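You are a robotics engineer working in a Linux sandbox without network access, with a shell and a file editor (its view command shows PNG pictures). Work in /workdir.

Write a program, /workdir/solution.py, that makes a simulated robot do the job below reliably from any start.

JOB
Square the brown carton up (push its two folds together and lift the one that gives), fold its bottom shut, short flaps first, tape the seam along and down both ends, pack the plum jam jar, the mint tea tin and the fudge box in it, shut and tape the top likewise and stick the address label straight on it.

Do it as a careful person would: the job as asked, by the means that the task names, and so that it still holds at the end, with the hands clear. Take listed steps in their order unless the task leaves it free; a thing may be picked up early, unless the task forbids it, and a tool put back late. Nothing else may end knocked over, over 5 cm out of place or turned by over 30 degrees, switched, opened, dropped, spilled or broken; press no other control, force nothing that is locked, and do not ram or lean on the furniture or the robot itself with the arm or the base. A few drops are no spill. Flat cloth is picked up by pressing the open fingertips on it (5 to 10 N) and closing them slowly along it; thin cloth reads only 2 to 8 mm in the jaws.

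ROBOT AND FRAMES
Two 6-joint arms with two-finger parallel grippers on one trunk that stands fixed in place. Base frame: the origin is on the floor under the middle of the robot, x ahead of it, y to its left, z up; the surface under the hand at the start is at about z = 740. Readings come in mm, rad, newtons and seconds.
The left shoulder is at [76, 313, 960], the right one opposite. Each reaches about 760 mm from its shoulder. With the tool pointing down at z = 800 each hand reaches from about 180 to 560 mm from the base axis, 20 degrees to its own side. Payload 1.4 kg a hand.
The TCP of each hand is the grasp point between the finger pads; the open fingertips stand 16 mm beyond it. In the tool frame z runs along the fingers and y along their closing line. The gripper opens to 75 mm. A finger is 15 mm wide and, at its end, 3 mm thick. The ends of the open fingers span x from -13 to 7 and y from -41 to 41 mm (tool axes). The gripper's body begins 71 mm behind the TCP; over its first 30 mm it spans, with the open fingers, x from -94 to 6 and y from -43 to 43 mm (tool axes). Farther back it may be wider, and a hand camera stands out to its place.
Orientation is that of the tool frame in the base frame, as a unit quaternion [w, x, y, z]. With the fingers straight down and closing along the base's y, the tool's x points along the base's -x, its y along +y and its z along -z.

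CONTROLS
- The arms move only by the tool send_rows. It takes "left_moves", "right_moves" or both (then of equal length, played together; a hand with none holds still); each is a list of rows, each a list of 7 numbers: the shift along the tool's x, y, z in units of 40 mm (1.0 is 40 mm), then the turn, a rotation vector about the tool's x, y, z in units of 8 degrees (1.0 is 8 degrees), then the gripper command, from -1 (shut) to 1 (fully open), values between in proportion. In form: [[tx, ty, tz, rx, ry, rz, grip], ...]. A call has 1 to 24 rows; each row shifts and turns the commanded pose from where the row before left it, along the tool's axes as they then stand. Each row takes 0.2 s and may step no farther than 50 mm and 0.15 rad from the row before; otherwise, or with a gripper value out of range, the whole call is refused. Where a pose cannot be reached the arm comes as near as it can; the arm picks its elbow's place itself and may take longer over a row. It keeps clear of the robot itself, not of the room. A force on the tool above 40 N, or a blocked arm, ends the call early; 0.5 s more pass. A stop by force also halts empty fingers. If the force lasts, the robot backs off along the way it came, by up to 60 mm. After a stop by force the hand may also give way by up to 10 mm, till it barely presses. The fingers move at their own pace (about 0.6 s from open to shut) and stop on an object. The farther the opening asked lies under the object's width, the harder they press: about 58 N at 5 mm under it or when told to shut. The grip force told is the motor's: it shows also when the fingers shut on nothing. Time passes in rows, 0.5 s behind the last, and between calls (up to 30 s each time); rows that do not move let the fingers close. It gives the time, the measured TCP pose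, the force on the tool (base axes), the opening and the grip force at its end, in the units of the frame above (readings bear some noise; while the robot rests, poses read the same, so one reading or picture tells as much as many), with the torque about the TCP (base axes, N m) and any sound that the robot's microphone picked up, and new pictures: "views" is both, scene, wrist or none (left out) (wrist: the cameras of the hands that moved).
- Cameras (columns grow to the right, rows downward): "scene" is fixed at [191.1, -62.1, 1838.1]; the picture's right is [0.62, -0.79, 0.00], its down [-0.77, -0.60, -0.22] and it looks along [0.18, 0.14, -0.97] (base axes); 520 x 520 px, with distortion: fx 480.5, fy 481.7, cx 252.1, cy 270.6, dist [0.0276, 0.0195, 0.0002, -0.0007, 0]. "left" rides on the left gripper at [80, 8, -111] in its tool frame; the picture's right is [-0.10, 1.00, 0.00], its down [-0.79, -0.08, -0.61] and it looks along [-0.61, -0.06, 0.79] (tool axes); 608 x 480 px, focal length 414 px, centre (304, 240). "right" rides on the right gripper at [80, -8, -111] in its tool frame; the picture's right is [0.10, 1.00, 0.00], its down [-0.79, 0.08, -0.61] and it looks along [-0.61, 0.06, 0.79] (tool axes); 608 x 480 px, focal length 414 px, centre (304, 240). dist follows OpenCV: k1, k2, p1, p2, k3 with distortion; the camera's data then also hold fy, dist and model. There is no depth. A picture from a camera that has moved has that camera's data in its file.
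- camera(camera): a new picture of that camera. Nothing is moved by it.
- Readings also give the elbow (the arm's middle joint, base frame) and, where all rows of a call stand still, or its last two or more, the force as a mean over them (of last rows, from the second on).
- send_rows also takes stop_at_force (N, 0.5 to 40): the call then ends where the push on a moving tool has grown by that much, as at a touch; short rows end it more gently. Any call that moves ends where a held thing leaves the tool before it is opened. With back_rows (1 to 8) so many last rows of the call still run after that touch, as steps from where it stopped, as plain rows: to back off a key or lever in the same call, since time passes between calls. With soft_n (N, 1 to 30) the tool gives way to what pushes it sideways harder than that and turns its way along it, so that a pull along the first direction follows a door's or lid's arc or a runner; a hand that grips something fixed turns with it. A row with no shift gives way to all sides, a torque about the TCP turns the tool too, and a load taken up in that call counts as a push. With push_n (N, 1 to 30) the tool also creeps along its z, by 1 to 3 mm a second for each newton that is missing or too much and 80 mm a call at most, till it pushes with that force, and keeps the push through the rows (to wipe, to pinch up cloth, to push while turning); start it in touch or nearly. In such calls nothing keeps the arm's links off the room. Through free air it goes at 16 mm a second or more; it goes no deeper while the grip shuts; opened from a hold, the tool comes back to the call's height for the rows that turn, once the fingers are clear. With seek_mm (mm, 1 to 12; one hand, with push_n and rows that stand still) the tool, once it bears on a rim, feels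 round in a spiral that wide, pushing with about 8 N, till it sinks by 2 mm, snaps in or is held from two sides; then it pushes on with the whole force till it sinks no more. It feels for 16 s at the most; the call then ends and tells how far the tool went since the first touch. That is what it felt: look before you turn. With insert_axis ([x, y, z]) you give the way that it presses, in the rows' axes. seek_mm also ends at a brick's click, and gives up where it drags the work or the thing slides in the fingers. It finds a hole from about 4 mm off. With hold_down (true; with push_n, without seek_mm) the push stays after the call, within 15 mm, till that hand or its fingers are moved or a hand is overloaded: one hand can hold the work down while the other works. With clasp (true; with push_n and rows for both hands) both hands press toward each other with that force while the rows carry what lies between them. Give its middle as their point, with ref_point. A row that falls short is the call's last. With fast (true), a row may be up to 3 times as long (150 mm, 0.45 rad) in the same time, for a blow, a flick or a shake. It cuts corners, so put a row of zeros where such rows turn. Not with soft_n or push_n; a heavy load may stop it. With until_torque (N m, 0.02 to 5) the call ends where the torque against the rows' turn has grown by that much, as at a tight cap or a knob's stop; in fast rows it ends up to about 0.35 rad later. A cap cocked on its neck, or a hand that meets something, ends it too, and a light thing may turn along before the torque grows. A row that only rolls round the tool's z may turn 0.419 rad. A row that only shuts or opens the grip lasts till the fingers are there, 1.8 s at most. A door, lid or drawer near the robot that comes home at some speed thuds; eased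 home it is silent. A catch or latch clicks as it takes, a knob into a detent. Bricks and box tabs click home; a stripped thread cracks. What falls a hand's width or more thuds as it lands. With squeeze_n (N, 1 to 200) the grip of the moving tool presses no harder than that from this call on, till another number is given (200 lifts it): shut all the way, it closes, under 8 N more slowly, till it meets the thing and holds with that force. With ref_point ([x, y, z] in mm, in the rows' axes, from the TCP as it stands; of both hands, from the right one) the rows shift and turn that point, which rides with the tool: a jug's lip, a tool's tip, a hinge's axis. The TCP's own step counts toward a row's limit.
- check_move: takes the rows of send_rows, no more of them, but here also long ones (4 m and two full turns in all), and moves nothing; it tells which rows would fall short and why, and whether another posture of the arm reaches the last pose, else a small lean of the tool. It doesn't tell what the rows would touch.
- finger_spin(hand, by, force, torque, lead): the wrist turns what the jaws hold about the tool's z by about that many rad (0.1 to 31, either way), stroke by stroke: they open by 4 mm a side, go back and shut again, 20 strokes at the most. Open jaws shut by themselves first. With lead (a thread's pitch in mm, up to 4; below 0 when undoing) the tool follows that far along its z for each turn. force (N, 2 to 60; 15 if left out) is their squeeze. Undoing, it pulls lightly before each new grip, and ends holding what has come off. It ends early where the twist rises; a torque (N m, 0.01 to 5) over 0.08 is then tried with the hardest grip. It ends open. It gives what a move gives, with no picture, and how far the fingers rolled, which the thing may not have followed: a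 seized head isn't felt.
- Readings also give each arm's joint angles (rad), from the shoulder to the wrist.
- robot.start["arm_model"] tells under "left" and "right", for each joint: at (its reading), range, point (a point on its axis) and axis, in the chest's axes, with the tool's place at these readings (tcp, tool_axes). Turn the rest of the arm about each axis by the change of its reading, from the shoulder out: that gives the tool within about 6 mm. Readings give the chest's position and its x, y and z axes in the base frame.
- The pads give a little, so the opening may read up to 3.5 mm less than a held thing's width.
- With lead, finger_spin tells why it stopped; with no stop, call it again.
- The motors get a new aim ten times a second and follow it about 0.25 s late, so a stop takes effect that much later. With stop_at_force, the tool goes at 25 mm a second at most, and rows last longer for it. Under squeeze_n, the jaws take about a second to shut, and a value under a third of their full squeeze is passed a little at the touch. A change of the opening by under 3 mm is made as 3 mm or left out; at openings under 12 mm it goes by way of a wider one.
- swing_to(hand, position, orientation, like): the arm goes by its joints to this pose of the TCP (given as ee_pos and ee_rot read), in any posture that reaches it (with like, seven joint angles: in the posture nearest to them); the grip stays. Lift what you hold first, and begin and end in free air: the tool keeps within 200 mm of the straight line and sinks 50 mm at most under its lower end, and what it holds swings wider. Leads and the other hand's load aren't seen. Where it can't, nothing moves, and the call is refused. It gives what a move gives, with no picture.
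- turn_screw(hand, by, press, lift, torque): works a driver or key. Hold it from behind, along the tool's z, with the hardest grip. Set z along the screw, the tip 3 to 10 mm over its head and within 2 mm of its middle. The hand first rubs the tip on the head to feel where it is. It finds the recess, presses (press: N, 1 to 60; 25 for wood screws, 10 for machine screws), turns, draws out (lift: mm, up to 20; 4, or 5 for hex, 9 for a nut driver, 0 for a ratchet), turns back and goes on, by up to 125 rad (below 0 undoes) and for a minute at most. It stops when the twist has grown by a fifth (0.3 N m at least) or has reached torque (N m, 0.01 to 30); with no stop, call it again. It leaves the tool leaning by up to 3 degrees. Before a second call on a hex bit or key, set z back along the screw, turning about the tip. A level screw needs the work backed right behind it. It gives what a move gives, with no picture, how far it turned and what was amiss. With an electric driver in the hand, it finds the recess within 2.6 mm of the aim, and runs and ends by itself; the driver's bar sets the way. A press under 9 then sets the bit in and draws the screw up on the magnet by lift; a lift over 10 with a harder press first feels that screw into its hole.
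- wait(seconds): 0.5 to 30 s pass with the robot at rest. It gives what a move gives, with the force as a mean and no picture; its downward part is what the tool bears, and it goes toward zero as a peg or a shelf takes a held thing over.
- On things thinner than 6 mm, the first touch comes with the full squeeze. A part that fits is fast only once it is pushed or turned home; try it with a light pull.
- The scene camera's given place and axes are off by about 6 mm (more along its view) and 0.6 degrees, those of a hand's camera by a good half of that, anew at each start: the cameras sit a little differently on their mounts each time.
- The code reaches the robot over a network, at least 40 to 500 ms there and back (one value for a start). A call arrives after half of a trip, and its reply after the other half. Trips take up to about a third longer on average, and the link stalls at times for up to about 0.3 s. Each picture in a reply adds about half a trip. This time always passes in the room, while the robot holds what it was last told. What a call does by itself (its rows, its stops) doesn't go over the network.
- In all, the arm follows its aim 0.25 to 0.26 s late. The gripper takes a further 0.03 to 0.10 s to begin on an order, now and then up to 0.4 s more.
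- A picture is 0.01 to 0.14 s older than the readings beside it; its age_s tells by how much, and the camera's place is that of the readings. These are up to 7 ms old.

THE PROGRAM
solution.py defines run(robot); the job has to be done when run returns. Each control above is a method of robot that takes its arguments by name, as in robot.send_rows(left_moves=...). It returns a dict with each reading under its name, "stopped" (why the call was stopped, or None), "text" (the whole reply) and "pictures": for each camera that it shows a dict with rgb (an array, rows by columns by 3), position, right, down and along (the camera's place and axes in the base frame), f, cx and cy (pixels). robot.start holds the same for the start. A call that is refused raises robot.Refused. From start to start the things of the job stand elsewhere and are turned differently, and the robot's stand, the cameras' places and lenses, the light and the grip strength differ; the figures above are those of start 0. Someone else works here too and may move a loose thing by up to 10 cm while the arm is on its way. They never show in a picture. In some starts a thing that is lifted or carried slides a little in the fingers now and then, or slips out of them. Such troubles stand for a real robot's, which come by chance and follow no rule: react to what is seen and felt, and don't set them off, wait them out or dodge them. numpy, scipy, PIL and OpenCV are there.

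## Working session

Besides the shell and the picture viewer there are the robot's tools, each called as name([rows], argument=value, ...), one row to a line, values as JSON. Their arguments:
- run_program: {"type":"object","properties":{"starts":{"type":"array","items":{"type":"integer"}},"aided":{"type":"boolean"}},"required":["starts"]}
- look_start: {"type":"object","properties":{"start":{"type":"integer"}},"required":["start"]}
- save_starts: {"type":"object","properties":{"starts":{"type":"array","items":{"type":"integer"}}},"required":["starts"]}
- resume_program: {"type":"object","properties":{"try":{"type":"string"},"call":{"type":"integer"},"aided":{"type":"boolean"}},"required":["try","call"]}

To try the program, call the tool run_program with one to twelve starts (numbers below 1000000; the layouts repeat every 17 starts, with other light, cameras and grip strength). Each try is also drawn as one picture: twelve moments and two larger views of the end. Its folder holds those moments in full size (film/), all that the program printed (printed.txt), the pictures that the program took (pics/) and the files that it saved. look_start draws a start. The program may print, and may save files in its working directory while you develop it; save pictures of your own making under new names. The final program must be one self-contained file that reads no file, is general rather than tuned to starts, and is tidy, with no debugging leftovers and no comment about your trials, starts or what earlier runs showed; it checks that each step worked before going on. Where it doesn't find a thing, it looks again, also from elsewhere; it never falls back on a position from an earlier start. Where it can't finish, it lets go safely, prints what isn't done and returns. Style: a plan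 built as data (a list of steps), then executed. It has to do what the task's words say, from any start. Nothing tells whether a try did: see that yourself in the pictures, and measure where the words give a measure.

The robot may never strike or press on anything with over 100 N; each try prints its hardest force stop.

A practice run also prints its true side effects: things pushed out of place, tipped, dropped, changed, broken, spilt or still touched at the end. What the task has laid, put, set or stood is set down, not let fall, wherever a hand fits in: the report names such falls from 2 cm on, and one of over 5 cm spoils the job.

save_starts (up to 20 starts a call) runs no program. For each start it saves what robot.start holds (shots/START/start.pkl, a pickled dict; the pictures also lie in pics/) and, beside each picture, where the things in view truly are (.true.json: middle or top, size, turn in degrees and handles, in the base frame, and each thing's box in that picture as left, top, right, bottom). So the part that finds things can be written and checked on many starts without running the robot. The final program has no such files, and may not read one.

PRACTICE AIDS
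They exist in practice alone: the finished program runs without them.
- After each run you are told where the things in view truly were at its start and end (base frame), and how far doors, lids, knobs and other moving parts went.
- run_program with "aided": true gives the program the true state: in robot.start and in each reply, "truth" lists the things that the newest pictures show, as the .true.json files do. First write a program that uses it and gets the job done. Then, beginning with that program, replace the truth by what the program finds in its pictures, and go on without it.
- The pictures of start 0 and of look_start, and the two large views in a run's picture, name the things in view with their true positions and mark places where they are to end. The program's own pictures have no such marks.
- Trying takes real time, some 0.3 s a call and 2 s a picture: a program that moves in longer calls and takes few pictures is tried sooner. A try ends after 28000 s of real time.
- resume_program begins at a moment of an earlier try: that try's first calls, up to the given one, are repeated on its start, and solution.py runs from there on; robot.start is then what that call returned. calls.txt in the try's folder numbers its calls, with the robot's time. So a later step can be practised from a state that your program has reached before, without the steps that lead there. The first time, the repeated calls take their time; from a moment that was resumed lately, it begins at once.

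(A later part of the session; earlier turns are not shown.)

```bash
cd /workdir && cat src/pack.py src/see.py src/find.py; cat tools/common.py
```

```text
# ---------------------------------------------------------------- packing

FUDGE, JAR, TIN = "fudge box", "plum jam jar", "mint tea tin"
FLOOR = TABLE + 8
# Ways down into the carton: the height over the floor, how far ahead of the spot, and how far tipped back.
# The hand barely fits, and its camera has to pass the near flap's edge with room to spare.
LENGTHWISE_IN = np.array([(205, 24, 15), (130, 24, 15), (95, 21, 13), (62, 10, 6), (35, 2, 0), (0, 0, 0)])
INTO_CORNER = np.array([(205, -12, 0), (150, -12, 0), (100, -8, 0), (55, 0, 0), (25, 0, 0), (0, 0, 0)])


class Goods:
    """A thing to pack; its frame is in the middle of its foot. Its spot leaves the near flap room to swing in."""

    def __init__(self, name, size, squeeze, weight, spot, way, grips):
        self.name, self.size, self.squeeze, self.weight = name, vec(*size), squeeze, weight
        self.spot, self.way, self.round = vec(*spot), way, size[0] == size[1]
        self.grasps = [pose((along, 0, size[2] - depth), down(0, lean)) @ pose(-TOE) for lean, along, depth in grips]
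        self.grasp, self.packed = None, False

    def shape(self, T):
        return (Cylinder if self.round else Box)(T @ pose(self.size[2] / 2 * Z), self.size)

    def balls(self):
        x, y, height = self.size / 2 - 8
        rim = circle(y, 0, 8) if self.round else grid(np.linspace(-x, x, 4), (-y, y), (0,)).T
        return np.c_[np.vstack([rim, rim + (2 * height + 8) * Z]), np.full(2 * len(rim), 8)]


def goods_to_pack():
    slanting = [(lean, 0, 24) for lean in range(45, 61, 5)]
    return [Goods(FUDGE, (100, 45, 40), 22, 1.6, (3, 0), LENGTHWISE_IN, ((15, 20, 28), (20, 28, 28), (24, 34, 28))),
            Goods(JAR, (54, 54, 68), 35, 2.4, (81, 44), INTO_CORNER, slanting),
            Goods(TIN, (51, 51, 70), 22, 1.2, (82, -40), INTO_CORNER, slanting)]


def picking(grasps):
    """Hand poses before a grasp, at it and with the thing lifted."""
    return np.stack([shifted(grasps @ pose(-25 * Z), 35 * Z), grasps, shifted(grasps, 40 * Z)], -3)


def plan_pick(job, goods, F, grasp):
    heading, = grid(range(0, 360, 10) if goods.round else (0, 180))
    paths = picking(F @ turned(rz(heading)) @ grasp)
    return job.best("left", paths, OPEN, want=20, but=("arm", goods.name), touching=("table", "tray"))


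def plan_put_in(job, goods, carton, grasp):
    """The hand's way down into the carton, leaning away from the wall that the spot is next to."""
    heights, ahead, tipped = goods.way.T
    aside = np.sign(goods.spot[1])
    yaw, tilt = grid(range(0, 17, 4), range(4, 15, 2)) * abs(aside)
    spots = np.c_[goods.spot[0] + ahead, goods.spot[1] * np.interp(heights, (55, 150), (1, 0.85)), heights + FLOOR - carton.T[2, 3]]
    spots = spots + np.outer(sin(tilt), goods.size[1] / 2 * Z)[:, None]
    paths = carton.T @ pose(spots, (rz(aside * yaw) @ rx(aside * tilt))[:, None] @ ry(-tipped)) @ grasp
    walls = [Box(b.T, 2 * b.half - (0, 4, 0)) for b in carton.shapes()]
    return job.best("left", paths, goods.size[1] + 7, tilt / 20 + yaw / 80, want=9, but=("arm", "carton", goods.name),
                    avoid=[walls] * len(heights), load=NOTHING)


def plan_packing(job, goods, F, carton):
    """The way to pick the goods up from F with a grasp that also goes into the carton."""
    def plan(grasp):
        plan_put_in(job, goods, carton, grasp)
        return plan_pick(job, goods, F, grasp)

    return job.best_of(plan, zip(goods.grasps))


def plan_moving(job, goods, F, goal):
    """The way to move the goods over the table with whatever grasp the hand can make."""
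    if clearance(placed(goal, goods.balls()), job.shapes(("table", goods.name))) < 12:
        raise Failed(f"no room for the {goods.name}")
    job.need_table(*apply(goal, rectangle(*goods.size[:2])))
    lean, heading, flip, roll = grid(range(-50, 61, 10), (0, 180), (0, 180), (-15, 0, 15))
    grasps = turned(rz(heading)) @ pose((goods.size[2] - 22) * Z, rx(roll) @ down(0, lean)) @ pose(-TOE)
    paths = np.hstack([picking(F @ grasps), picking(goal @ turned(rz(flip)) @ grasps)[:, ::-1]])
    return job.best("left", paths, OPEN, abs(lean) / 100 + abs(roll), want=20, but=("arm", goods.name), touching=("table", "tray"))


def pick_up(job, goods, plan):
    arm = job.arms["left"]
    path = approach(job, "left", goods.name, OPEN, plan)
    job.ease(left=path[1])
    job.grasp("left", goods.size[1] - 6, goods.size[1] + 9, "the " + goods.name, path[0], goods.squeeze)
    del job.things[goods.name]
    F = job.frame(goods.name)
    heading = bearing(path[1, :3, 1]) - 90 - bearing(F[:, 0])
    F = F @ turned(rz(heading if goods.round else 180 * round(heading / 180)))
    goods.grasp = inv(F) @ path[1]
    arm.load, arm.weight = placed(inv(goods.grasp), goods.balls()), (goods.weight, apply(inv(goods.grasp), goods.size[2] / 2 * Z))
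    job.move(step=12, hold=1, left=path[2])
    return path


def set_ready(job, goods):
    """Set the goods down where they can be taken as the carton needs it."""
    def plan(place):
        plan_moving(job, goods, job.frame(goods.name), flat(*place, TABLE))
        plan_packing(job, goods, flat(*place, TABLE), job.carton)

    spots = grid(range(300, 561, 25), range(150, 451, 25), range(-60, 61, 20)).T
    grasps = flat(*spots.T, TABLE) @ goods.grasps[0]
    free = clearance(placed(flat(*spots.T, TABLE), goods.balls()), job.shapes(("table", goods.name)))
    ease = np.minimum(margin(ik("left", grasps)), 0.4) + np.minimum(free, 60) / 150
    place = job.best_place(spots[np.argsort(-ease)][:200], plan, 4)
    path = pick_up(job, goods, lambda: plan_moving(job, goods, job.frame(goods.name), flat(*place, TABLE)))
    job.travel("left", path[3])
    job.ease(left=shifted(path[4], 8 * Z))
    job.move(step=6, hold=1, left=shifted(path[4], -3 * Z))
    goods.grasp = None
    job.put(goods.name, place)
    job.release("left", OPEN, path[5])


def put_in(job, goods):
    arm = job.arms["left"]
    path = plan_put_in(job, goods, job.carton, goods.grasp)
    job.travel("left", path[0])
    see_goods_in_hand(job, goods)
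    path = plan_put_in(job, goods, job.carton, goods.grasp)
    job.ease(left=path[1])
    for k, (T, slack) in enumerate(zip([*path[2:-1], shifted(path[-1], -5 * Z)], (10, 10, 10, 20))):
        job.move(step=8, hold=1, left=T)
        if arm.pose[2, 3] - T[2, 3] > slack:
            job.move(step=12, left=path[k + 1::-1])
            raise Failed(f"the {goods.name} met something on its way into the carton")
    goods.grasp, goods.packed = None, True
    job.things[goods.name] = [goods.shape(job.carton.T @ pose((*goods.spot, FLOOR - job.carton.T[2, 3])))]
    job.release("left", goods.size[1] + 7, *path[-2::-1])


def pack(job, name):
    def plan():
        return plan_packing(job, goods, job.frame(name), job.carton)

    goods = job.goods[name]
    if goods.grasp is None:
        job.park("right")
        find(job, name, "left")
        if not can(plan):
            set_ready(job, goods)
            find(job, name, "left")
        pick_up(job, goods, plan)
    put_in(job, goods)

# ---------------------------------------------------------------- looking for things

SURE = {"tray": 0.17, "feeder": 0.6, "gun": 0.38, "carton": 0.48, FUDGE: 0.3, JAR: 0.38, TIN: 0.4}  # least fit of the colours
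MOVED = 140.0
TABLE_SPOTS = [(-230, -400), (-280, 40), (-100, 330), (-120, -250), (-300, -300), (-80, -500), (-50, 100), (80, 400), (-230, 270)]


def locate(job, name, views, centre, reach):
    """Note the thing's place if the pictures show it."""
    place, fit = KINDS[name].search(views, centre, reach)
    if fit > SURE[name]:
        job.put(name, KINDS[name].refine([v for v in views if v.hand], place, job.level(place))[0])
    return fit > SURE[name]


def look_for(job, name):
    """Go over the table with the hands' cameras till the thing shows."""
    views = [job.look("scene")]
    for spot in apply(job.frame("table"), np.c_[TABLE_SPOTS, np.zeros(len(TABLE_SPOTS))]):
        hand = HANDS[int(spot[1] < 0)]
        with contextlib.suppress(Failed):
            job.park(OTHER[hand])
            views.append(job.look_at(hand, spot, 370, dip=65))
            if locate(job, name, views, job.places["table"], 620):
                return
    raise Failed(f"the {name} is not to be found")


def find(job, name, hand):
    """Look afresh at a thing, from two sides."""
    low, high = KINDS[name].edges.min((0, 1)), KINDS[name].edges.max((0, 1))
    target = apply(job.frame(name), (low + high) / 2)
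    yaw, size = bearing(target - arm_base(hand)), norm(high - low)
    views = [job.look_at(hand, target + size / 5 * rz(yaw + turn) @ X, 270 + size / 3, yaw + turn, 62) for turn in (-30, 30)]
    if not locate(job, name, views + [job.look("scene")], job.places[name], MOVED):
        look_for(job, name)


def approach(job, hand, name, opening, plan):
    """Go to the start of the planned way to a thing; gives the way once the thing is seen to be where it leads."""
    path = plan()
    for _ in range(3):
        job.travel(hand, path[0], opening)
        before = job.frame(name)
        if not see_near(job, hand, name):
            find(job, name, hand)
        elif gap(before, job.frame(name))[0] < 8:
            return job.frame(name) @ inv(before) @ path
        path = plan()
    raise Failed(f"the {name} does not stay in its place")


def see_near(job, hand, name):
    place, fit = KINDS[name].refine([job.look(hand)], job.places[name], job.level(job.places[name]), 3)
    if fit > 0.25:
        job.put(name, place)
    return fit > 0.25


def find_things(job):
    hands = [v for v in job.views if v.hand]
    job.put("table", KINDS["table"].refine(hands, KINDS["table"].search(job.views, (550, -150), 400)[0])[0])
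    job.put("leaflet", leaflet_place(job.points, hands))
    names = ("tray", "feeder", "gun", "carton", FUDGE, JAR, TIN)
    for name in [n for n in names if not locate(job, n, job.views, job.places["table"], 620)]:
        look_for(job, name)
    del job.things["unexplored"]
    job.gun_home = job.places["gun"]
    job.expect(lying(job.places["carton"], 2))
    see_carton(job)

# ---------------------------------------------------------------- finding things on the table

# Colours are told against the table's: log(red / green), log(blue / green), log(green).
GREEN, BROWN, PINK, ORANGE = (0, 0, 0), (0.41, -0.15, -0.1), (0.42, 0.02, -0.3), (0.52, -0.4, -0.15)
YELLOW, GOLD, MINT, BLUE = (0.35, -0.56, 0.05), (0.41, -0.6, -0.15), (-0.19, -0.06, -0.43), (-0.17, 0.49, -0.4)
WHITE, SLATE = (0.18, 0.15, 0.35), (0.15, 0.18, -0.75)
COLOUR_SPREAD = np.float32([0.08, 0.1, 0.33])
CELL = 4.0


def tints(rgb):
    light = np.log(cv2.GaussianBlur(rgb, (3, 3), 0).astype(np.float32) + 4)
    return np.dstack([light[..., 0] - light[..., 1], light[..., 2] - light[..., 1], light[..., 1]])


def table_tint(views):
    """The commonest green of one camera's pictures."""
    pixels = np.vstack([tints(v.rgb)[::4, ::4].reshape(-1, 3) for v in views])
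    pixels = pixels[(pixels[:, 0] + 0.4 * pixels[:, 1] < -0.12) & (pixels[:, 1] < -0.04) & (pixels[:, 2] > 3.9)]
    if len(pixels) < 200:
        raise Failed("the table is not in sight")
    tint = np.median(pixels, 0)
    for _ in range(6):
        tint = np.median(pixels[norm((pixels - tint) / COLOUR_SPREAD) < 1.2], 0)
    return tint


def likeness(view, colour):
    off = (tints(view.rgb) - view.tint - np.float32(colour)) / COLOUR_SPREAD
    return np.exp(-0.5 * np.sum(off * off, -1))


def colour_share(views, colour, points):
    """How well the colour fits at a grid of points, trusting steep looks most."""
    total, weights = 0, 0.03
    for view in views:
        rays = unit(points - view.T[:3, 3])
        weight = view.sample(points, view.mask.astype(np.float32)) * rays[..., 2] ** 2 * (rays @ view.T[:3, 2] > 0.5)
        total, weights = total + weight * view.sample(points, likeness(view, colour)), weights + weight
    return np.float32(total / weights)


class Kind:
    """How a thing looks in its frame: level patches of colour with their weights, its edges, and its bulk."""

    def __init__(self, yaws, patches, edges, solids=(), shape=Box):
        self.yaws, self.patches, self.edges = yaws, patches, np.vstack(edges)
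        self.solids, self.shape = solids, shape

    def shapes(self, F):
        return [self.shape(F @ T, size) for T, size in self.solids]

    def search(self, views, centre, reach):
        """The place within reach of the centre where the colours fit best, and how well."""
        size = int(max(norm(polygon[:, :2]).max() for _, polygon, _ in self.patches) / CELL) + 2
        axis = CELL * np.arange(-size - int(reach / CELL), size + int(reach / CELL) + 1)
        ground = np.stack(np.broadcast_arrays(centre[0] + axis[:, None], centre[1] + axis, TABLE), -1)
        layers = {(colour, polygon[0, 2]) for colour, polygon, _ in self.patches}
        shares = {(colour, z): colour_share(views, colour, ground + z * Z) for colour, z in layers}
        found = []
        for yaw in self.yaws:
            score = 0
            for colour, polygon, weight in self.patches:
                corners = (polygon @ rz(yaw).T)[:, 1::-1] / CELL + size
                kernel = cv2.fillPoly(np.zeros((2 * size + 1,) * 2, np.float32), [(corners * 16).astype(np.int32)], 1, shift=4)
                score = score + cv2.filter2D(shares[colour, polygon[0, 2]], -1, weight * kernel / kernel.sum())[size:-size, size:-size]
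            i, j = np.unravel_index(score.argmax(), score.shape)
            found.append((vec(*ground[i + size, j + size, :2], yaw), score[i, j]))
        return max(found, key=lambda option: option[1])

    def refine(self, views, place, level=TABLE, spread=7.0):
        turn = 0.6 * spread if len(self.yaws) > 1 else 1e-3
        return fit_outline(views, lambda x: carried(flat(*x.T, level), self.edges), place, (spread, spread, turn),
                           lambda x: self.shapes(flat(*x, level)), rounds=10, tries=100)


def blot(colour, polygon, rim=1.5):
    """A patch of a colour that does not go on round it."""
    middle = polygon.mean(0)
    return [(colour, polygon, 1 + 1 / (rim**2 - 1)), (colour, middle + rim * (polygon - middle), -1 - 1 / (rim**2 - 1))]


def cuboid(a, b, low, high, centre=(0, 0, 0)):
    foot, top = rectangle(a, b, low) + centre, rectangle(a, b, high) + centre
    return np.vstack([loop(foot), loop(top), np.stack([foot, top], 1)])


def round_kind(colour, width, height):
    return Kind((0,), blot(colour, circle(width / 2, height + 3), 1.7), [loop(circle(width / 2, height))],
                [(pose(height / 2 * Z), (width, width, height))], Cylinder)


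TABLE_OUTLINE = np.array([(-400, 210, 0), (-170, 610, 0), (425, 610, 0), (425, -610, 0), (-400, -610, 0)], float)
LEAFLET_FACE = pose(132 * Z, ry(27))
HANDLE, HUB, TAPE_ROLL = rectangle(128, 23, 42) + 5 * X, circle(37.6, 54) + ROLL, circle(54.5, 54, 26) + ROLL
LABEL_OUTLINE = rectangle(*LABEL, 75) + LABEL[0] / 2 * X
FLAT_CARTON = rectangle(2 * FLAP_END, LONG + SHORT + 2 * BOARD, 10) - SHORT / 2 * Y
KINDS = {
    "table": Kind(range(-60, 31, 3), [(GREEN, TABLE_OUTLINE, 5), (GREEN, TABLE_OUTLINE * vec(1.2, 1.15, 1), -4)], [loop(TABLE_OUTLINE)[[0, 1, 4]]]),
    "leaflet": Kind(range(-90, 90), [], [loop(apply(LEAFLET_FACE @ turned(ry(90)), rectangle(297, 420)))],
                    [(LEAFLET_FACE @ pose(42 * X), (80, 420, 297))]),
    "tray": Kind(range(-90, 90, 6), blot(PINK, rectangle(200, 170, 8), 1.3), [loop(rectangle(198, 168, 12))],
                 [(pose(6 * Z), (200, 170, 12))]),
    "feeder": Kind(range(-75, 46, 5), blot(WHITE, LABEL_OUTLINE, 1.35) + [(SLATE, rectangle(120, 120, 75) + 84 * X, 1)],
                   [loop(LABEL_OUTLINE)], [(pose((83, 0, 37)), (118, 120, 74))]),
    "gun": Kind(range(-90, 135, 5), [(BLUE, HANDLE, 0.6), (BLUE, HUB, 0.6), (BLUE, TAPE_ROLL, -0.3), (ORANGE, TAPE_ROLL, 0.4)],
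                [loop(HANDLE), loop(HUB), loop(TAPE_ROLL), loop(circle(12, 54, 10) + ROLLER)]),
    "carton": Kind(range(-75, 46, 3), blot(BROWN, FLAT_CARTON, 1.25), [loop(FLAT_CARTON)]),
    FUDGE: Kind(range(-90, 90, 6), blot(YELLOW, rectangle(100, 45, 43)), [cuboid(100, 45, 0, 40)], [(pose(20 * Z), (100, 45, 40))]),
    JAR: round_kind(GOLD, 54, 68),
    TIN: round_kind(MINT, 51, 70),
}


def leaflet_place(points, views):
    """The leaflet's stand is the one slanting plane on which many of the pictures' shared points lie."""
    points = points[(points[:, 2] > TABLE + 85) & (points[:, 2] < TABLE + 270) & (norm(points[:, :2]) < 1100)]
    yaws = np.arange(-80.0, 41)
    local = np.einsum("nj,kji->kni", points - (TABLE + LEAFLET_FACE[2, 3]) * Z, rz(yaws) @ LEAFLET_FACE[:3, :3])
    counts = np.array([np.histogram(depths, np.arange(200, 1100, 6))[0] for depths in local[..., 0]])
    if counts.max() < 15:
        raise Failed("the leaflet is not in sight")
    k, n = np.unravel_index(counts.argmax(), counts.shape)
    depth = 203 + 6 * n
    across = np.percentile(local[k, abs(local[k, :, 0] - depth) < 7, 1], (2, 98)).mean()
    return KINDS["leaflet"].refine(views, vec(*(rz(yaws[k]) @ vec(depth / cos(27), across, 0))[:2], yaws[k]), spread=12)[0]
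import sys,pickle,json,glob,os,time
_src=''.join(open('/workdir/'+f).read() for f in open('/workdir/src/ORDER').read().split())
exec(_src)
np.set_printoptions(precision=1,suppress=True,linewidth=170)
def meas(r,h):
    w=r[h+'_ee_rot']
    return pose(r[h+'_ee_pos'],Rotation.from_quat([*w[1:],w[0]]).as_matrix())
def joints(r,h): return np.array(r[h+'_joint angles'])[[0,1,3,4,5,6]]
def rundir(run):
    run=str(run); n,_,s=run.partition('_')
    return glob.glob(f'/workdir/runs/{int(n):03d}_'+(f'start{s}' if s else '*'))[0]
def loadlog(run): return pickle.load(open(rundir(run)+'/log.pkl','rb'))
def _cls(n): return globals()[n]
class _U(pickle.Unpickler):
    def persistent_load(s,p): return _cls
def load_state(run,name):
    d=_U(open(rundir(run)+f'/state_{name}.pkl','rb')).load()[1]
    BASE_SHIFT.update(d.get('_base',{h:np.zeros(3) for h in HANDS})); return d
def load(f): return _U(open(f,'rb')).load()
TRUTH=pickle.load(open('/workdir/tools/truth.pkl','rb'))
def offline(run,name):
    job=Job.__new__(Job); job.__dict__.update(load_state(run,name)); job.worth=0; return job
def pic_view(job,path):
    from PIL import Image
    j=json.load(open(path[:-4]+'.json')); j['rgb']=np.array(Image.open(path).convert('RGB')); v=View(j); h=path[:-4].split('_')[-1]; v.tint=job.tints[h]
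    if h=='scene': return v
    r=pickle.load(open('/workdir/shots/0/start.pkl','rb')); a=job.arms[h]; v.hand=h; v.held=inv(meas(r,h))@View(r['pictures'][h]).T
    v.reading=ik(h,shifted(v.T@inv(v.held),BASE_SHIFT[h])); v.T=fk(h,v.reading+a.offset)@v.held@a.mount; v.mask_jaws(OPEN)
    return v
def draw(im,v,segs,col=(255,0,0),S=1):
    for a,b in np.reshape(segs,(-1,2,3)):
        P=np.linspace(a,b,6); ok=apply(inv(v.T),P)[:,2]>20
        if ok.sum()>1: cv2.polylines(im,[(((v.project(P[ok])+.5)*S-.5)*16).astype(np.int32)],False,col,1,cv2.LINE_AA,4)
    return im
def box_edges(b):
    c=apply(b.T,grid((-1,1),(-1,1),(-1,1)).T*b.half)
    return np.array([(c[i],c[j]) for i in range(8) for j in range(i) if bin(i^j).count('1')==1])
def true_base(t):
    """place (x,y,yaw) of the flat carton's lower wall"""
    W={'brown carton':(0,0),'brown carton back wall':(0,-150),'brown carton left wall':(0,35),'brown carton right wall':(0,-185)}
    yaw=t['brown carton inside']['yaw']+90; n=[k for k in W if k in t][0]
    return vec(*(np.array(t[n]['centre'][:2])-rz(yaw)[:2,:2]@W[n]),yaw)
def survey85(s):
    d=load_state(f'85_{s}','survey')
    for v in d['views']+[d['scene']]:
        if v.hand and not hasattr(v,'held'): v.held=inv(fk(v.hand,v.reading))@v.told
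        v.mask=np.ones(v.rgb.shape[:2],np.uint8)
        if v.hand: v.mask_jaws(v.opening); v.mask_balls(v.covers[0].balls)
        else: v.mask_points(apply(CHEST.T,LATTICE*CHEST.half)); v.mask_balls(np.vstack(d['parked']))
    for h in ('left','right',None):
        W=[v for v in d['views']+[d['scene']] if v.hand==h]; t=table_tint(W)
        for v in W: v.tint=t
    return d
def true_places(t):
    P={n:vec(*t[n]['centre'][:2],t[n]['yaw']) for n in ('fudge box','plum jam jar','mint tea tin')}
    P['tray']=vec(*t['gift tray']['centre'][:2],t['gift tray']['yaw']); P['carton']=true_base(t)
    e=t['address label']; P['feeder']=vec(*apply(flat(*e['centre'][:2],e['yaw']+90),-57*X)[:2],e['yaw']+90)
    e=t['blue tape gun']; P['gun']=vec(*e['handles'][0][:2],e['yaw'])
    return P
def job85(s):
    f=f'/tmp/job85_{s}.pkl'; d=survey85(s); job=Job.__new__(Job); job.__dict__.update(d); job.worth=0; job.places={}; job.taping_places={}; job.goods={g.name:g for g in goods_to_pack()}; job.gun_in_hand=inv(TAPING_GRASP)
    if not os.path.exists(f):
        V=d['views']; pickle.dump(dict(table=KINDS['table'].refine(V,KINDS['table'].search(V+[d['scene']],(550,-150),400)[0])[0],leaflet=leaflet_place(d['points'],V)),open(f,'wb'))
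    P=pickle.load(open(f,'rb')); P.update(true_places(d['t0'])); job.put('tray',P['tray'])
    for n,p in P.items(): job.put(n,p)
    del job.things['unexplored']; job.expect(lying(P['carton'],2)); return job
def why(job,f,*a):
    job.worth=0
    try: f(job,*a); return '%4.1f'%job.worth
    except Failed as e:
        import traceback; tb=[t.name for t in traceback.extract_tb(e.__traceback__)]; return ' '+[t for t in tb if t.startswith(('plan_','need_'))][-1][5:8]
```

resume_program(try="086_start15", call=219, aided=true)

```text
start 15: the program ran to its end; ended at 688 s after 103 calls; force stops 1, the hardest at 40 N; side effects: none; picture: runs/088_start15/film.png
truly, at the start (base frame, mm): brown carton middle [354.0, 110.0, 742.0], turned -110.0 degrees; plum jam jar middle [383.0, 449.0, 778.0], turned -59.0 degrees; brown carton inside top [312.0, 126.0, 818.0], turned -110.0 degrees; mint tea tin middle [438.0, 359.0, 779.0], turned -59.0 degrees; fudge box middle [339.0, 357.0, 764.0], turned -57.0 degrees; address label middle [405.0, -262.0, 815.0], turned -97.0 degrees; brown carton back bottom flap middle [219.0, 0.0, 751.0], turned to 0.0 degrees (shut 90.0, open 0.0); brown carton back wall middle [303.0, -31.0, 751.0], turned to 178.0 degrees (shut 90.0, open 0.0); gift tray middle [377.0, 381.0, 746.0], turned -59.0 degrees; brown carton front bottom flap middle [270.0, 141.0, 742.0], turned to 0.0 degrees (shut 90.0, open 0.0); brown carton back top flap middle [386.0, -61.0, 751.0], turned to 0.0 degrees (shut 90.0, open 0.0); brown carton left bottom flap middle [286.0, 172.0, 748.0], turned to 0.0 degrees (shut 90.0, open 0.0); brown carton left wall middle [366.0, 143.0, 748.0], turned to 2.0 degrees (shut 90.0, open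 0.0); brown carton front top flap middle [437.0, 80.0, 742.0], turned to 0.0 degrees (shut 90.0, open 0.0); brown carton left top flap middle [446.0, 114.0, 748.0], turned to 0.0 degrees (shut 90.0, open 0.0); label feeder middle [431.0, -265.0, 777.0], turned -97.0 degrees
truly, at the end (base frame, mm): brown carton middle [389.0, 110.0, 866.0], turned 162.0 degrees; brown carton inside top [366.0, 37.0, 911.0], turned 162.0 degrees; mint tea tin middle [438.0, 359.0, 779.0], turned -59.0 degrees; fudge box middle [339.0, 357.0, 764.0], turned -57.0 degrees; address label middle [405.0, -262.0, 815.0], turned -97.0 degrees; brown carton front bottom flap middle [381.0, 86.0, 946.0], turned to 40.8 degrees (shut 90.0, open 0.0); brown carton right bottom flap middle [295.0, 59.0, 915.0], turned to 86.7 degrees (shut 90.0, open 0.0); label feeder middle [431.0, -265.0, 777.0], turned -97.0 degrees; brown carton right wall middle [259.0, 70.0, 866.0], turned to 89.8 degrees (shut 90.0, open 0.0); gift tray middle [377.0, 381.0, 746.0], turned -59.0 degrees; brown carton back bottom flap middle [350.0, -10.0, 944.0], turned to 46.2 degrees (shut 90.0, open 0.0); brown carton back wall middle [342.0, -37.0, 866.0], turned to 90.2 degrees (shut 90.0, open 0.0); blue tape gun middle [269.0, -154.0, 767.0], turned 100.0 degrees; brown carton front top flap middle [389.0, 111.0, 778.0], turned to -1.1 degrees (shut 90.0, open 0.0); brown carton left bottom flap middle [436.0, 14.0, 916.0], turned to 86.4 degrees (shut 90.0, open 0.0); brown carton right top flap middle [259.0, 71.0, 782.0], turned to 0.0 degrees (shut 90.0, open 0.0)
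truly, parts that move: brown carton back bottom flap turns from 90 (shut) to 0 (open) degrees: 0 at the start, -9.7 to 90.3 on the way, 46.2 at the end; brown carton back wall turns from 90 (shut) to 0 (open) degrees: 178 at the start, 45 to 178 on the way, 90.2 at the end; brown carton front bottom flap turns from 90 (shut) to 0 (open) degrees: 0 at the start, 0 to 81.6 on the way, 40.8 at the end; brown carton back top flap turns from 90 (shut) to 0 (open) degrees: 0 at the start, -2.5 to 7.4 on the way, 1.1 at the end; brown carton left bottom flap turns from 90 (shut) to 0 (open) degrees: 0 at the start, 0 to 90.3 on the way, 86.4 at the end; brown carton left wall turns from 90 (shut) to 0 (open) degrees: 2 at the start, 2 to 135 on the way, 89.9 at the end; brown carton front top flap turns from 90 (shut) to 0 (open) degrees: 0 at the start, -2.5 to 5 on the way, -1.1 at the end; brown carton left top flap turns from 90 (shut) to 0 (open) degrees: 0 at the start, 0 to 0.2 on the way, 0.2 at the end
```

```bash
cd /workdir && tools/s 88_15 | tail -40; cat src/gun.py src/tape.py
```

```text
## runs/088_start15
-- 13 tape the bottom
     225 locate gun True [ 217.3 -431.4   -8.7] err [-0.7  2.6 -0.7]
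     231 locate gun True [ 217.3 -433.3   -7.9] err [-0.7  0.7  0.1]
     233 see_near gun True [ 219.6 -432.4   -8.6] err [ 1.6  1.6 -0.6]
  STOP 237 stopped in row 2 (right hand): the force on the tool passed its limit at 40 N (the readings are from after the stop); the commanded pose is
trouble as I tape the bottom: stopped in row 2 (right hand): the force on the tool passed its limit at 40 N (the readings are from after the stop); th
     244 at [355 27 866] x[ 97 -23 0] z[ -0 -1 100] sh90 fl[46 86 40 86 0 0 -1 0]
  NOTE 246 heard: thud
     250 locate gun False [ 219.6 -432.4   -8.6] err [ -49.4 -183.4   71.4]
     254 locate gun False [ 219.6 -432.4   -8.6] err [ -49.4 -183.4   71.4]
     257 locate gun False [ 219.6 -432.4   -8.6] err [ -49.4 -183.4   71.4]
     260 locate gun False [ 219.6 -432.4   -8.6] err [ -49.4 -183.4   71.4]
     263 locate gun False [ 219.6 -432.4   -8.6] err [ -49.4 -183.4   71.4]
     266 locate gun False [ 219.6 -432.4   -8.6] err [ -49.4 -183.4   71.4]
     269 locate gun False [ 219.6 -432.4   -8.6] err [ -49.4 -183.4   71.4]
     272 locate gun False [ 219.6 -432.4   -8.6] err [ -49.4 -183.4   71.4]
     275 locate gun False [ 219.6 -432.4   -8.6] err [ -49.4 -183.4   71.4]
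     278 locate gun False [ 219.6 -432.4   -8.6] err [ -49.4 -183.4   71.4]
trouble as I tape the bottom: the gun is not to be found
     283 at [365 37 866] x[ 95 -30 -0] z[ 0 -0 100] sh90 fl[46 86 40 86 0 0 -1 0]
     289 locate gun False [ 219.6 -432.4   -8.6] err [ -49.4 -183.4   71.4]
     293 locate gun False [ 219.6 -432.4   -8.6] err [ -49.4 -183.4   71.4]
     296 locate gun False [ 219.6 -432.4   -8.6] err [ -49.4 -183.4   71.4]
     299 locate gun False [ 219.6 -432.4   -8.6] err [ -49.4 -183.4   71.4]
     302 locate gun False [ 219.6 -432.4   -8.6] err [ -49.4 -183.4   71.4]
     305 locate gun False [ 219.6 -432.4   -8.6] err [ -49.4 -183.4   71.4]
     308 locate gun False [ 219.6 -432.4   -8.6] err [ -49.4 -183.4   71.4]
     311 locate gun False [ 219.6 -432.4   -8.6] err [ -49.4 -183.4   71.4]
     314 locate gun False [ 219.6 -432.4   -8.6] err [ -49.4 -183.4   71.4]
     317 locate gun False [ 219.6 -432.4   -8.6] err [ -49.4 -183.4   71.4]
trouble as I tape the bottom: the gun is not to be found
     322 at [365 37 866] x[ 95 -30 -0] z[ 0 -0 100] sh90 fl[46 86 40 86 0 0 -1 0]
GAVE UP the gun is not to be found

# ---------------------------------------------------------------- the tape gun

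# The gun's frame: origin in the handle's middle, x towards the roll, y to its upper side, z up as it lies.
ROLL, ROLLER = vec(130, 25, 0), vec(235, -34, 0)
GUN_LEVEL = TABLE + 29
GUN_WEIGHT, GUN_MIDDLE = 4.0, vec(110, 0, -5)
GUN_BALLS = np.array([(x, 0, 0, 14) for x in range(-48, 60, 20)]
                     + [(*(ROLL + p), 15) for z in (-14, 14) for p in circle(40, z, 10)]
                     + [(*(ROLLER + (x, y, z)), 12) for x, y in ((0, 0), (-10, 14), (-37, 8), (-65, 10)) for z in (-17, 17)])
TAPING_GRASP = pose((38, 0, -6), down(0, 10, 180))


def lying_gun(place):
    return flat(*place, GUN_LEVEL)


def pick_and_place(starts, ends, lift):
    """Hand poses for moving a thing: before the grasp, at it, lifted, over the goal, at it, and withdrawn."""
    return np.stack([starts @ pose(-60 * Z), starts, shifted(starts, lift * Z), shifted(ends, lift * Z), ends,
                     ends @ pose(-60 * Z)], -3)


def plan_gun_shift(job, start, goal):
    A, B = lying_gun(start), lying_gun(goal)
    way = np.vstack([placed(blend(A, B, s), GUN_BALLS) for s in np.linspace(0.25, 1, 4)])
    if clearance(way, job.shapes(("gun", "table"))) < 12:
        raise Failed("no room for the tape gun")
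    job.need_table(*apply(B, [ROLL + 30 * X, ROLL - 50 * Y, ROLL - 50 * X, ROLLER]))
    lean, first, last = grid(range(-20, 51, 10), (0, 7, 14), (0, 7, 14))
    spots = np.outer(np.minimum(1.2 * lean - 2, 22), X) - 4 * Z  # upright fingers have to keep farther from the roll
    paths = pick_and_place(A @ pose(spots, rx(first) @ down(0, lean)), B @ pose(spots, rx(last) @ down(0, lean)), 14)
    return job.best("right", paths, 55, np.maximum(20 - lean, 0) / 40 + (first + last) / 14, but=("gun", "arm"), touching=("table",))


def plan_gun_grasp(job, place):
    T = lying_gun(place) @ TAPING_GRASP
    return job.best("right", np.array([[T @ pose(-60 * Z), T, shifted(T, 110 * Z)]]), 55, but=("gun", "arm"), touching=("table",))


def gun_spot(job, home):
    """A place near the gun's own where it can be taken the other way round, as taping needs."""
    dx, dy, yaw = grid(range(-60, 141, 20), range(-120, 61, 20), range(20, 91, 10))
    spots = home + np.c_[dx, dy, yaw]
    grasps = lying_gun(spots.T) @ TAPING_GRASP
    cost = norm((spots - home) * (1, 1, 2)) / 400 - np.minimum(margin(ik("right", grasps)), 0.3) / 0.15
    return job.best_place(spots[np.argsort(cost)][:300], lambda spot: (plan_gun_grasp(job, spot), plan_gun_shift(job, home, spot)), 6)


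def take_handle(job, above, T):
    job.ease(right=T)
    job.grasp("right", 15, 27, "the tape gun's handle", above)
    job.arms["right"].weight = GUN_WEIGHT, apply(inv(T) @ lying_gun(job.places["gun"]), GUN_MIDDLE)


def leave_handle(job, T, place):
    job.move(step=8, hold=1, right=T)
    job.release("right", 55, T @ pose(-60 * Z))
    job.put("gun", place)


def shift_gun(job, goal):
    job.park("left")
    find(job, "gun", "right")
    path = approach(job, "right", "gun", 55, lambda: plan_gun_shift(job, job.places["gun"], goal))
    take_handle(job, *path[:2])
    job.move(step=12, turn=5, right=path[2:4])
    leave_handle(job, path[4], goal)


def put_gun_back(job):
    places = nearest(job.gun_home + grid((0, 12, 22), (0, -12, -22), (0,)).T, job.gun_home)
    if not gun_is_home(job):
        shift_gun(job, job.best_place(places, lambda place: plan_gun_shift(job, job.places["gun"], place), 3))


def gun_is_home(job):
    off = inv(lying_gun(job.gun_home)) @ lying_gun(job.places["gun"])
    return abs(bearing(off[:, 0])) < 15 and max(norm(apply(off, p) - p) for p in (0 * X, GUN_MIDDLE)) < 38


def take_gun(job):
    job.park("left")
    find(job, "gun", "right")
    if not can(plan_gun_grasp, job, job.places["gun"]):
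        shift_gun(job, gun_spot(job, job.places["gun"]))
    path = approach(job, "right", "gun", 55, lambda: plan_gun_grasp(job, job.places["gun"]))
    take_handle(job, *path[:2])
    del job.things["gun"]
    job.gun_in_hand = inv(TAPING_GRASP)
    job.arms["right"].load = placed(job.gun_in_hand, GUN_BALLS)
    job.move(step=15, hold=1, right=path[2])
    job.arms["right"].weigh()


def put_gun_down(job):
    T = lying_gun(job.places["gun"]) @ inv(job.gun_in_hand)
    job.travel("right", shifted(T, 70 * Z))
    job.ease(right=shifted(T, 12 * Z))
    leave_handle(job, T, job.places["gun"])


def gun_at(seam, x, z, steep):
    """The gun with its roller at x along the seam and z over it, and its handle raised by steep."""
    R = ry(-np.asarray(steep, float)) @ np.column_stack([-X, Z, Y])
    return seam @ pose(np.stack(np.broadcast_arrays(x, 0, z), -1) - R @ ROLLER, R)

# ---------------------------------------------------------------- taping

# The roller's way: along the seam, over it, the handle's slope, and the push along the seam and upward.
# It goes round the corners through the air, where under pressure the soft arm would throw it off.
UP_FIRST_END = np.array([(-151, -44, 78, 0, 0), (-136, -44, 78, 0, 0), (-128, -43, 78, 6.7, 0), (-128, -17, 78, 6.7, 0.7),
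                         (-136, -11, 78, 0.3, 0.5)])
ONTO_TOP = np.array([(-138, 15, 78, 0, 0.5), (-107, 15, 78, 0.7, 0.3), (-105, 11, 78, 1, 0), (-103, 11, 78, 1.2, -6.2),
                     (-64, 11, 78, 1, -6.2)])
ALONG_TOP = np.array([(5, 11, 60, 0.8, -6), (70, 12, 42, 0.8, -6)])
OFF_TOP = np.array([(86, 12, 34, 0.8, -5), (100, 12, 34, 0.6, -3.5), (101, 14, 34, 0.5, 0), (134, 16, 34, 0.5, 0),
                    (134, -17, 34, 0, -0.7), (122, -17, 34, 0, -0.7)])
DOWN_LAST_END = np.array([(122, -19, 34, -5.6, -1.2), (122, -46, 34, -5.6, -1.8)])
CUT = np.array([(122, -49, 46, -5.6, -1.5), (122, -51, 60, -5.6, -1.5), (125, -51, 60, 0, -0.5), (145, -48, 60, 0, 0)])


def seam_of(carton):
    """The frame on the shut flaps whose x runs along the seam, the way the tape is drawn: towards the robot."""
    T = carton.T @ pose((HALF_DEPTH[0] + BOARD) * Z)
    return T if T[:2, 0] @ (T[:2, 3] - arm_base("right")[:2] * (1, 0.5)) < 0 else T @ turned(rz(180))


def gun_way(job, seam, keys):
    """The right hand's poses for a stretch of the roller's way, and the aims that give its push."""
    poses = gun_at(seam, *keys.T[:3]) @ inv(job.gun_in_hand)
    pushes = keys[:, 3:] @ seam[:3, (0, 2)].T
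    return poses, loaded("right", poses, pushes, apply(job.gun_in_hand, ROLLER))


def gun_bulk(job, seam, *stretches):
    poses = np.vstack(gun_way(job, seam, np.vstack(stretches)))
    return body("right", ik("right", poses), 22, placed(job.gun_in_hand, GUN_BALLS)).reshape(-1, 4)


def plan_hold_shut(job, carton):
    """The left hand's way down onto both long flaps, a fingertip on each."""
    seam = seam_of(carton)
    along, lean, tilt, side = grid(range(30, 81, 10), range(-40, 61, 10), (-8, 0, 8), (0, 180))
    R = seam[:3, :3] @ rx(tilt) @ ry(lean) @ rz(side) @ FINGERS_DOWN
    paths = shifted(touch_at(apply(seam, along[:, None] * X), Z, R)[:, None], np.outer((110, 62, 0), Z))
    cost = abs(tilt) / 16 + np.maximum(give("left", paths[:, 2], Z) - 4, 0) / 3 + along / 150
    return job.best("left", paths, 66, cost, want=25, other=gun_bulk(job, seam, UP_FIRST_END[:3:2], ONTO_TOP[::4]), but=("carton",))


def plan_steadying(job, carton):
    """The left hand's way down onto the taped top, behind the gun."""
    seam = seam_of(carton)
    along, n = grid(range(-80, 21, 20), np.flatnonzero(LEAN <= 60))
    R = ATTITUDES[n.astype(int)]
    paths = shifted(touch_at(apply(seam, along[:, None] * X), Z, R)[:, None], np.outer((45, 0), Z))
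    cost = np.maximum(give("left", paths[:, 1], Z) - 5, 0) / 2 + along / 300 + 0.3
    return job.best("left", paths, 0, cost, want=25, also=[folded(carton, {0: 90, 2: 90}).shapes()] * 2, but=("carton",),
                    other=gun_bulk(job, seam, ALONG_TOP[1:], OFF_TOP[3:4], DOWN_LAST_END[1:], CUT[1:2]))


def plan_gun_run(job, carton):
    poses, aims = gun_way(job, seam_of(carton), np.vstack([UP_FIRST_END, ONTO_TOP, ALONG_TOP, OFF_TOP, DOWN_LAST_END, CUT]))
    job.best("right", poses[None], 22, want=25, but=("arm", "carton", "gun"), load=placed(job.gun_in_hand, GUN_BALLS))
    job.best("right", aims[None], 22, but=("arm", *job.things), want=1e-3, load=NOTHING)


def plan_taping(job, carton):
    plan_gun_run(job, carton)
    return plan_hold_shut(job, carton), plan_steadying(job, carton)


def tape_seam(job):
    """Run the gun up one end, along the seam and down the other end, while the left hand holds the carton."""
    seam = seam_of(job.carton)
    start = gun_way(job, seam, UP_FIRST_END)[0][0]
    job.travel("right", shifted(start, -30 * seam[:3, 0]))
    job.ease(right=shifted(start, -12 * seam[:3, 0]))
    job.arms["right"].weigh()
    see_gun_in_hand(job)
    hold, steady = plan_taping(job, job.carton)

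    def roll(keys):
        job.move(step=7, turn=4, hold=1, right=gun_way(job, seam, keys)[1])

    def brace(T, push):
        job.move(step=6, left=loaded("left", T, push * seam[:3, 0] - 13 * Z))

    job.travel("left", hold[0], 72)
    job.ease(left=hold[1])
    job.move(step=7, hold=1, opening=30, ramp=True, left=loaded("left", hold[2], -12 * Z))
    job.ease(right=gun_way(job, seam, UP_FIRST_END)[0][0])
    held = job.arms["left"].pose
    brace(held, -3)
    roll(UP_FIRST_END)
    brace(held, 0)
    roll(ONTO_TOP)
    job.move(step=10, left=shifted(held, 50 * Z))
    job.expect(folded(job.carton, {0: 90, 2: 90}))
    job.park("left")
    roll(ALONG_TOP)
    job.travel("left", steady[0], 0)
    job.move(step=8, left=steady[1])
    brace(steady[1], 1.5)
    roll(OFF_TOP)
    roll(DOWN_LAST_END)
    roll(CUT)
    job.move(step=10, left=[loaded("left", steady[1], -3 * Z), steady[0]])
```

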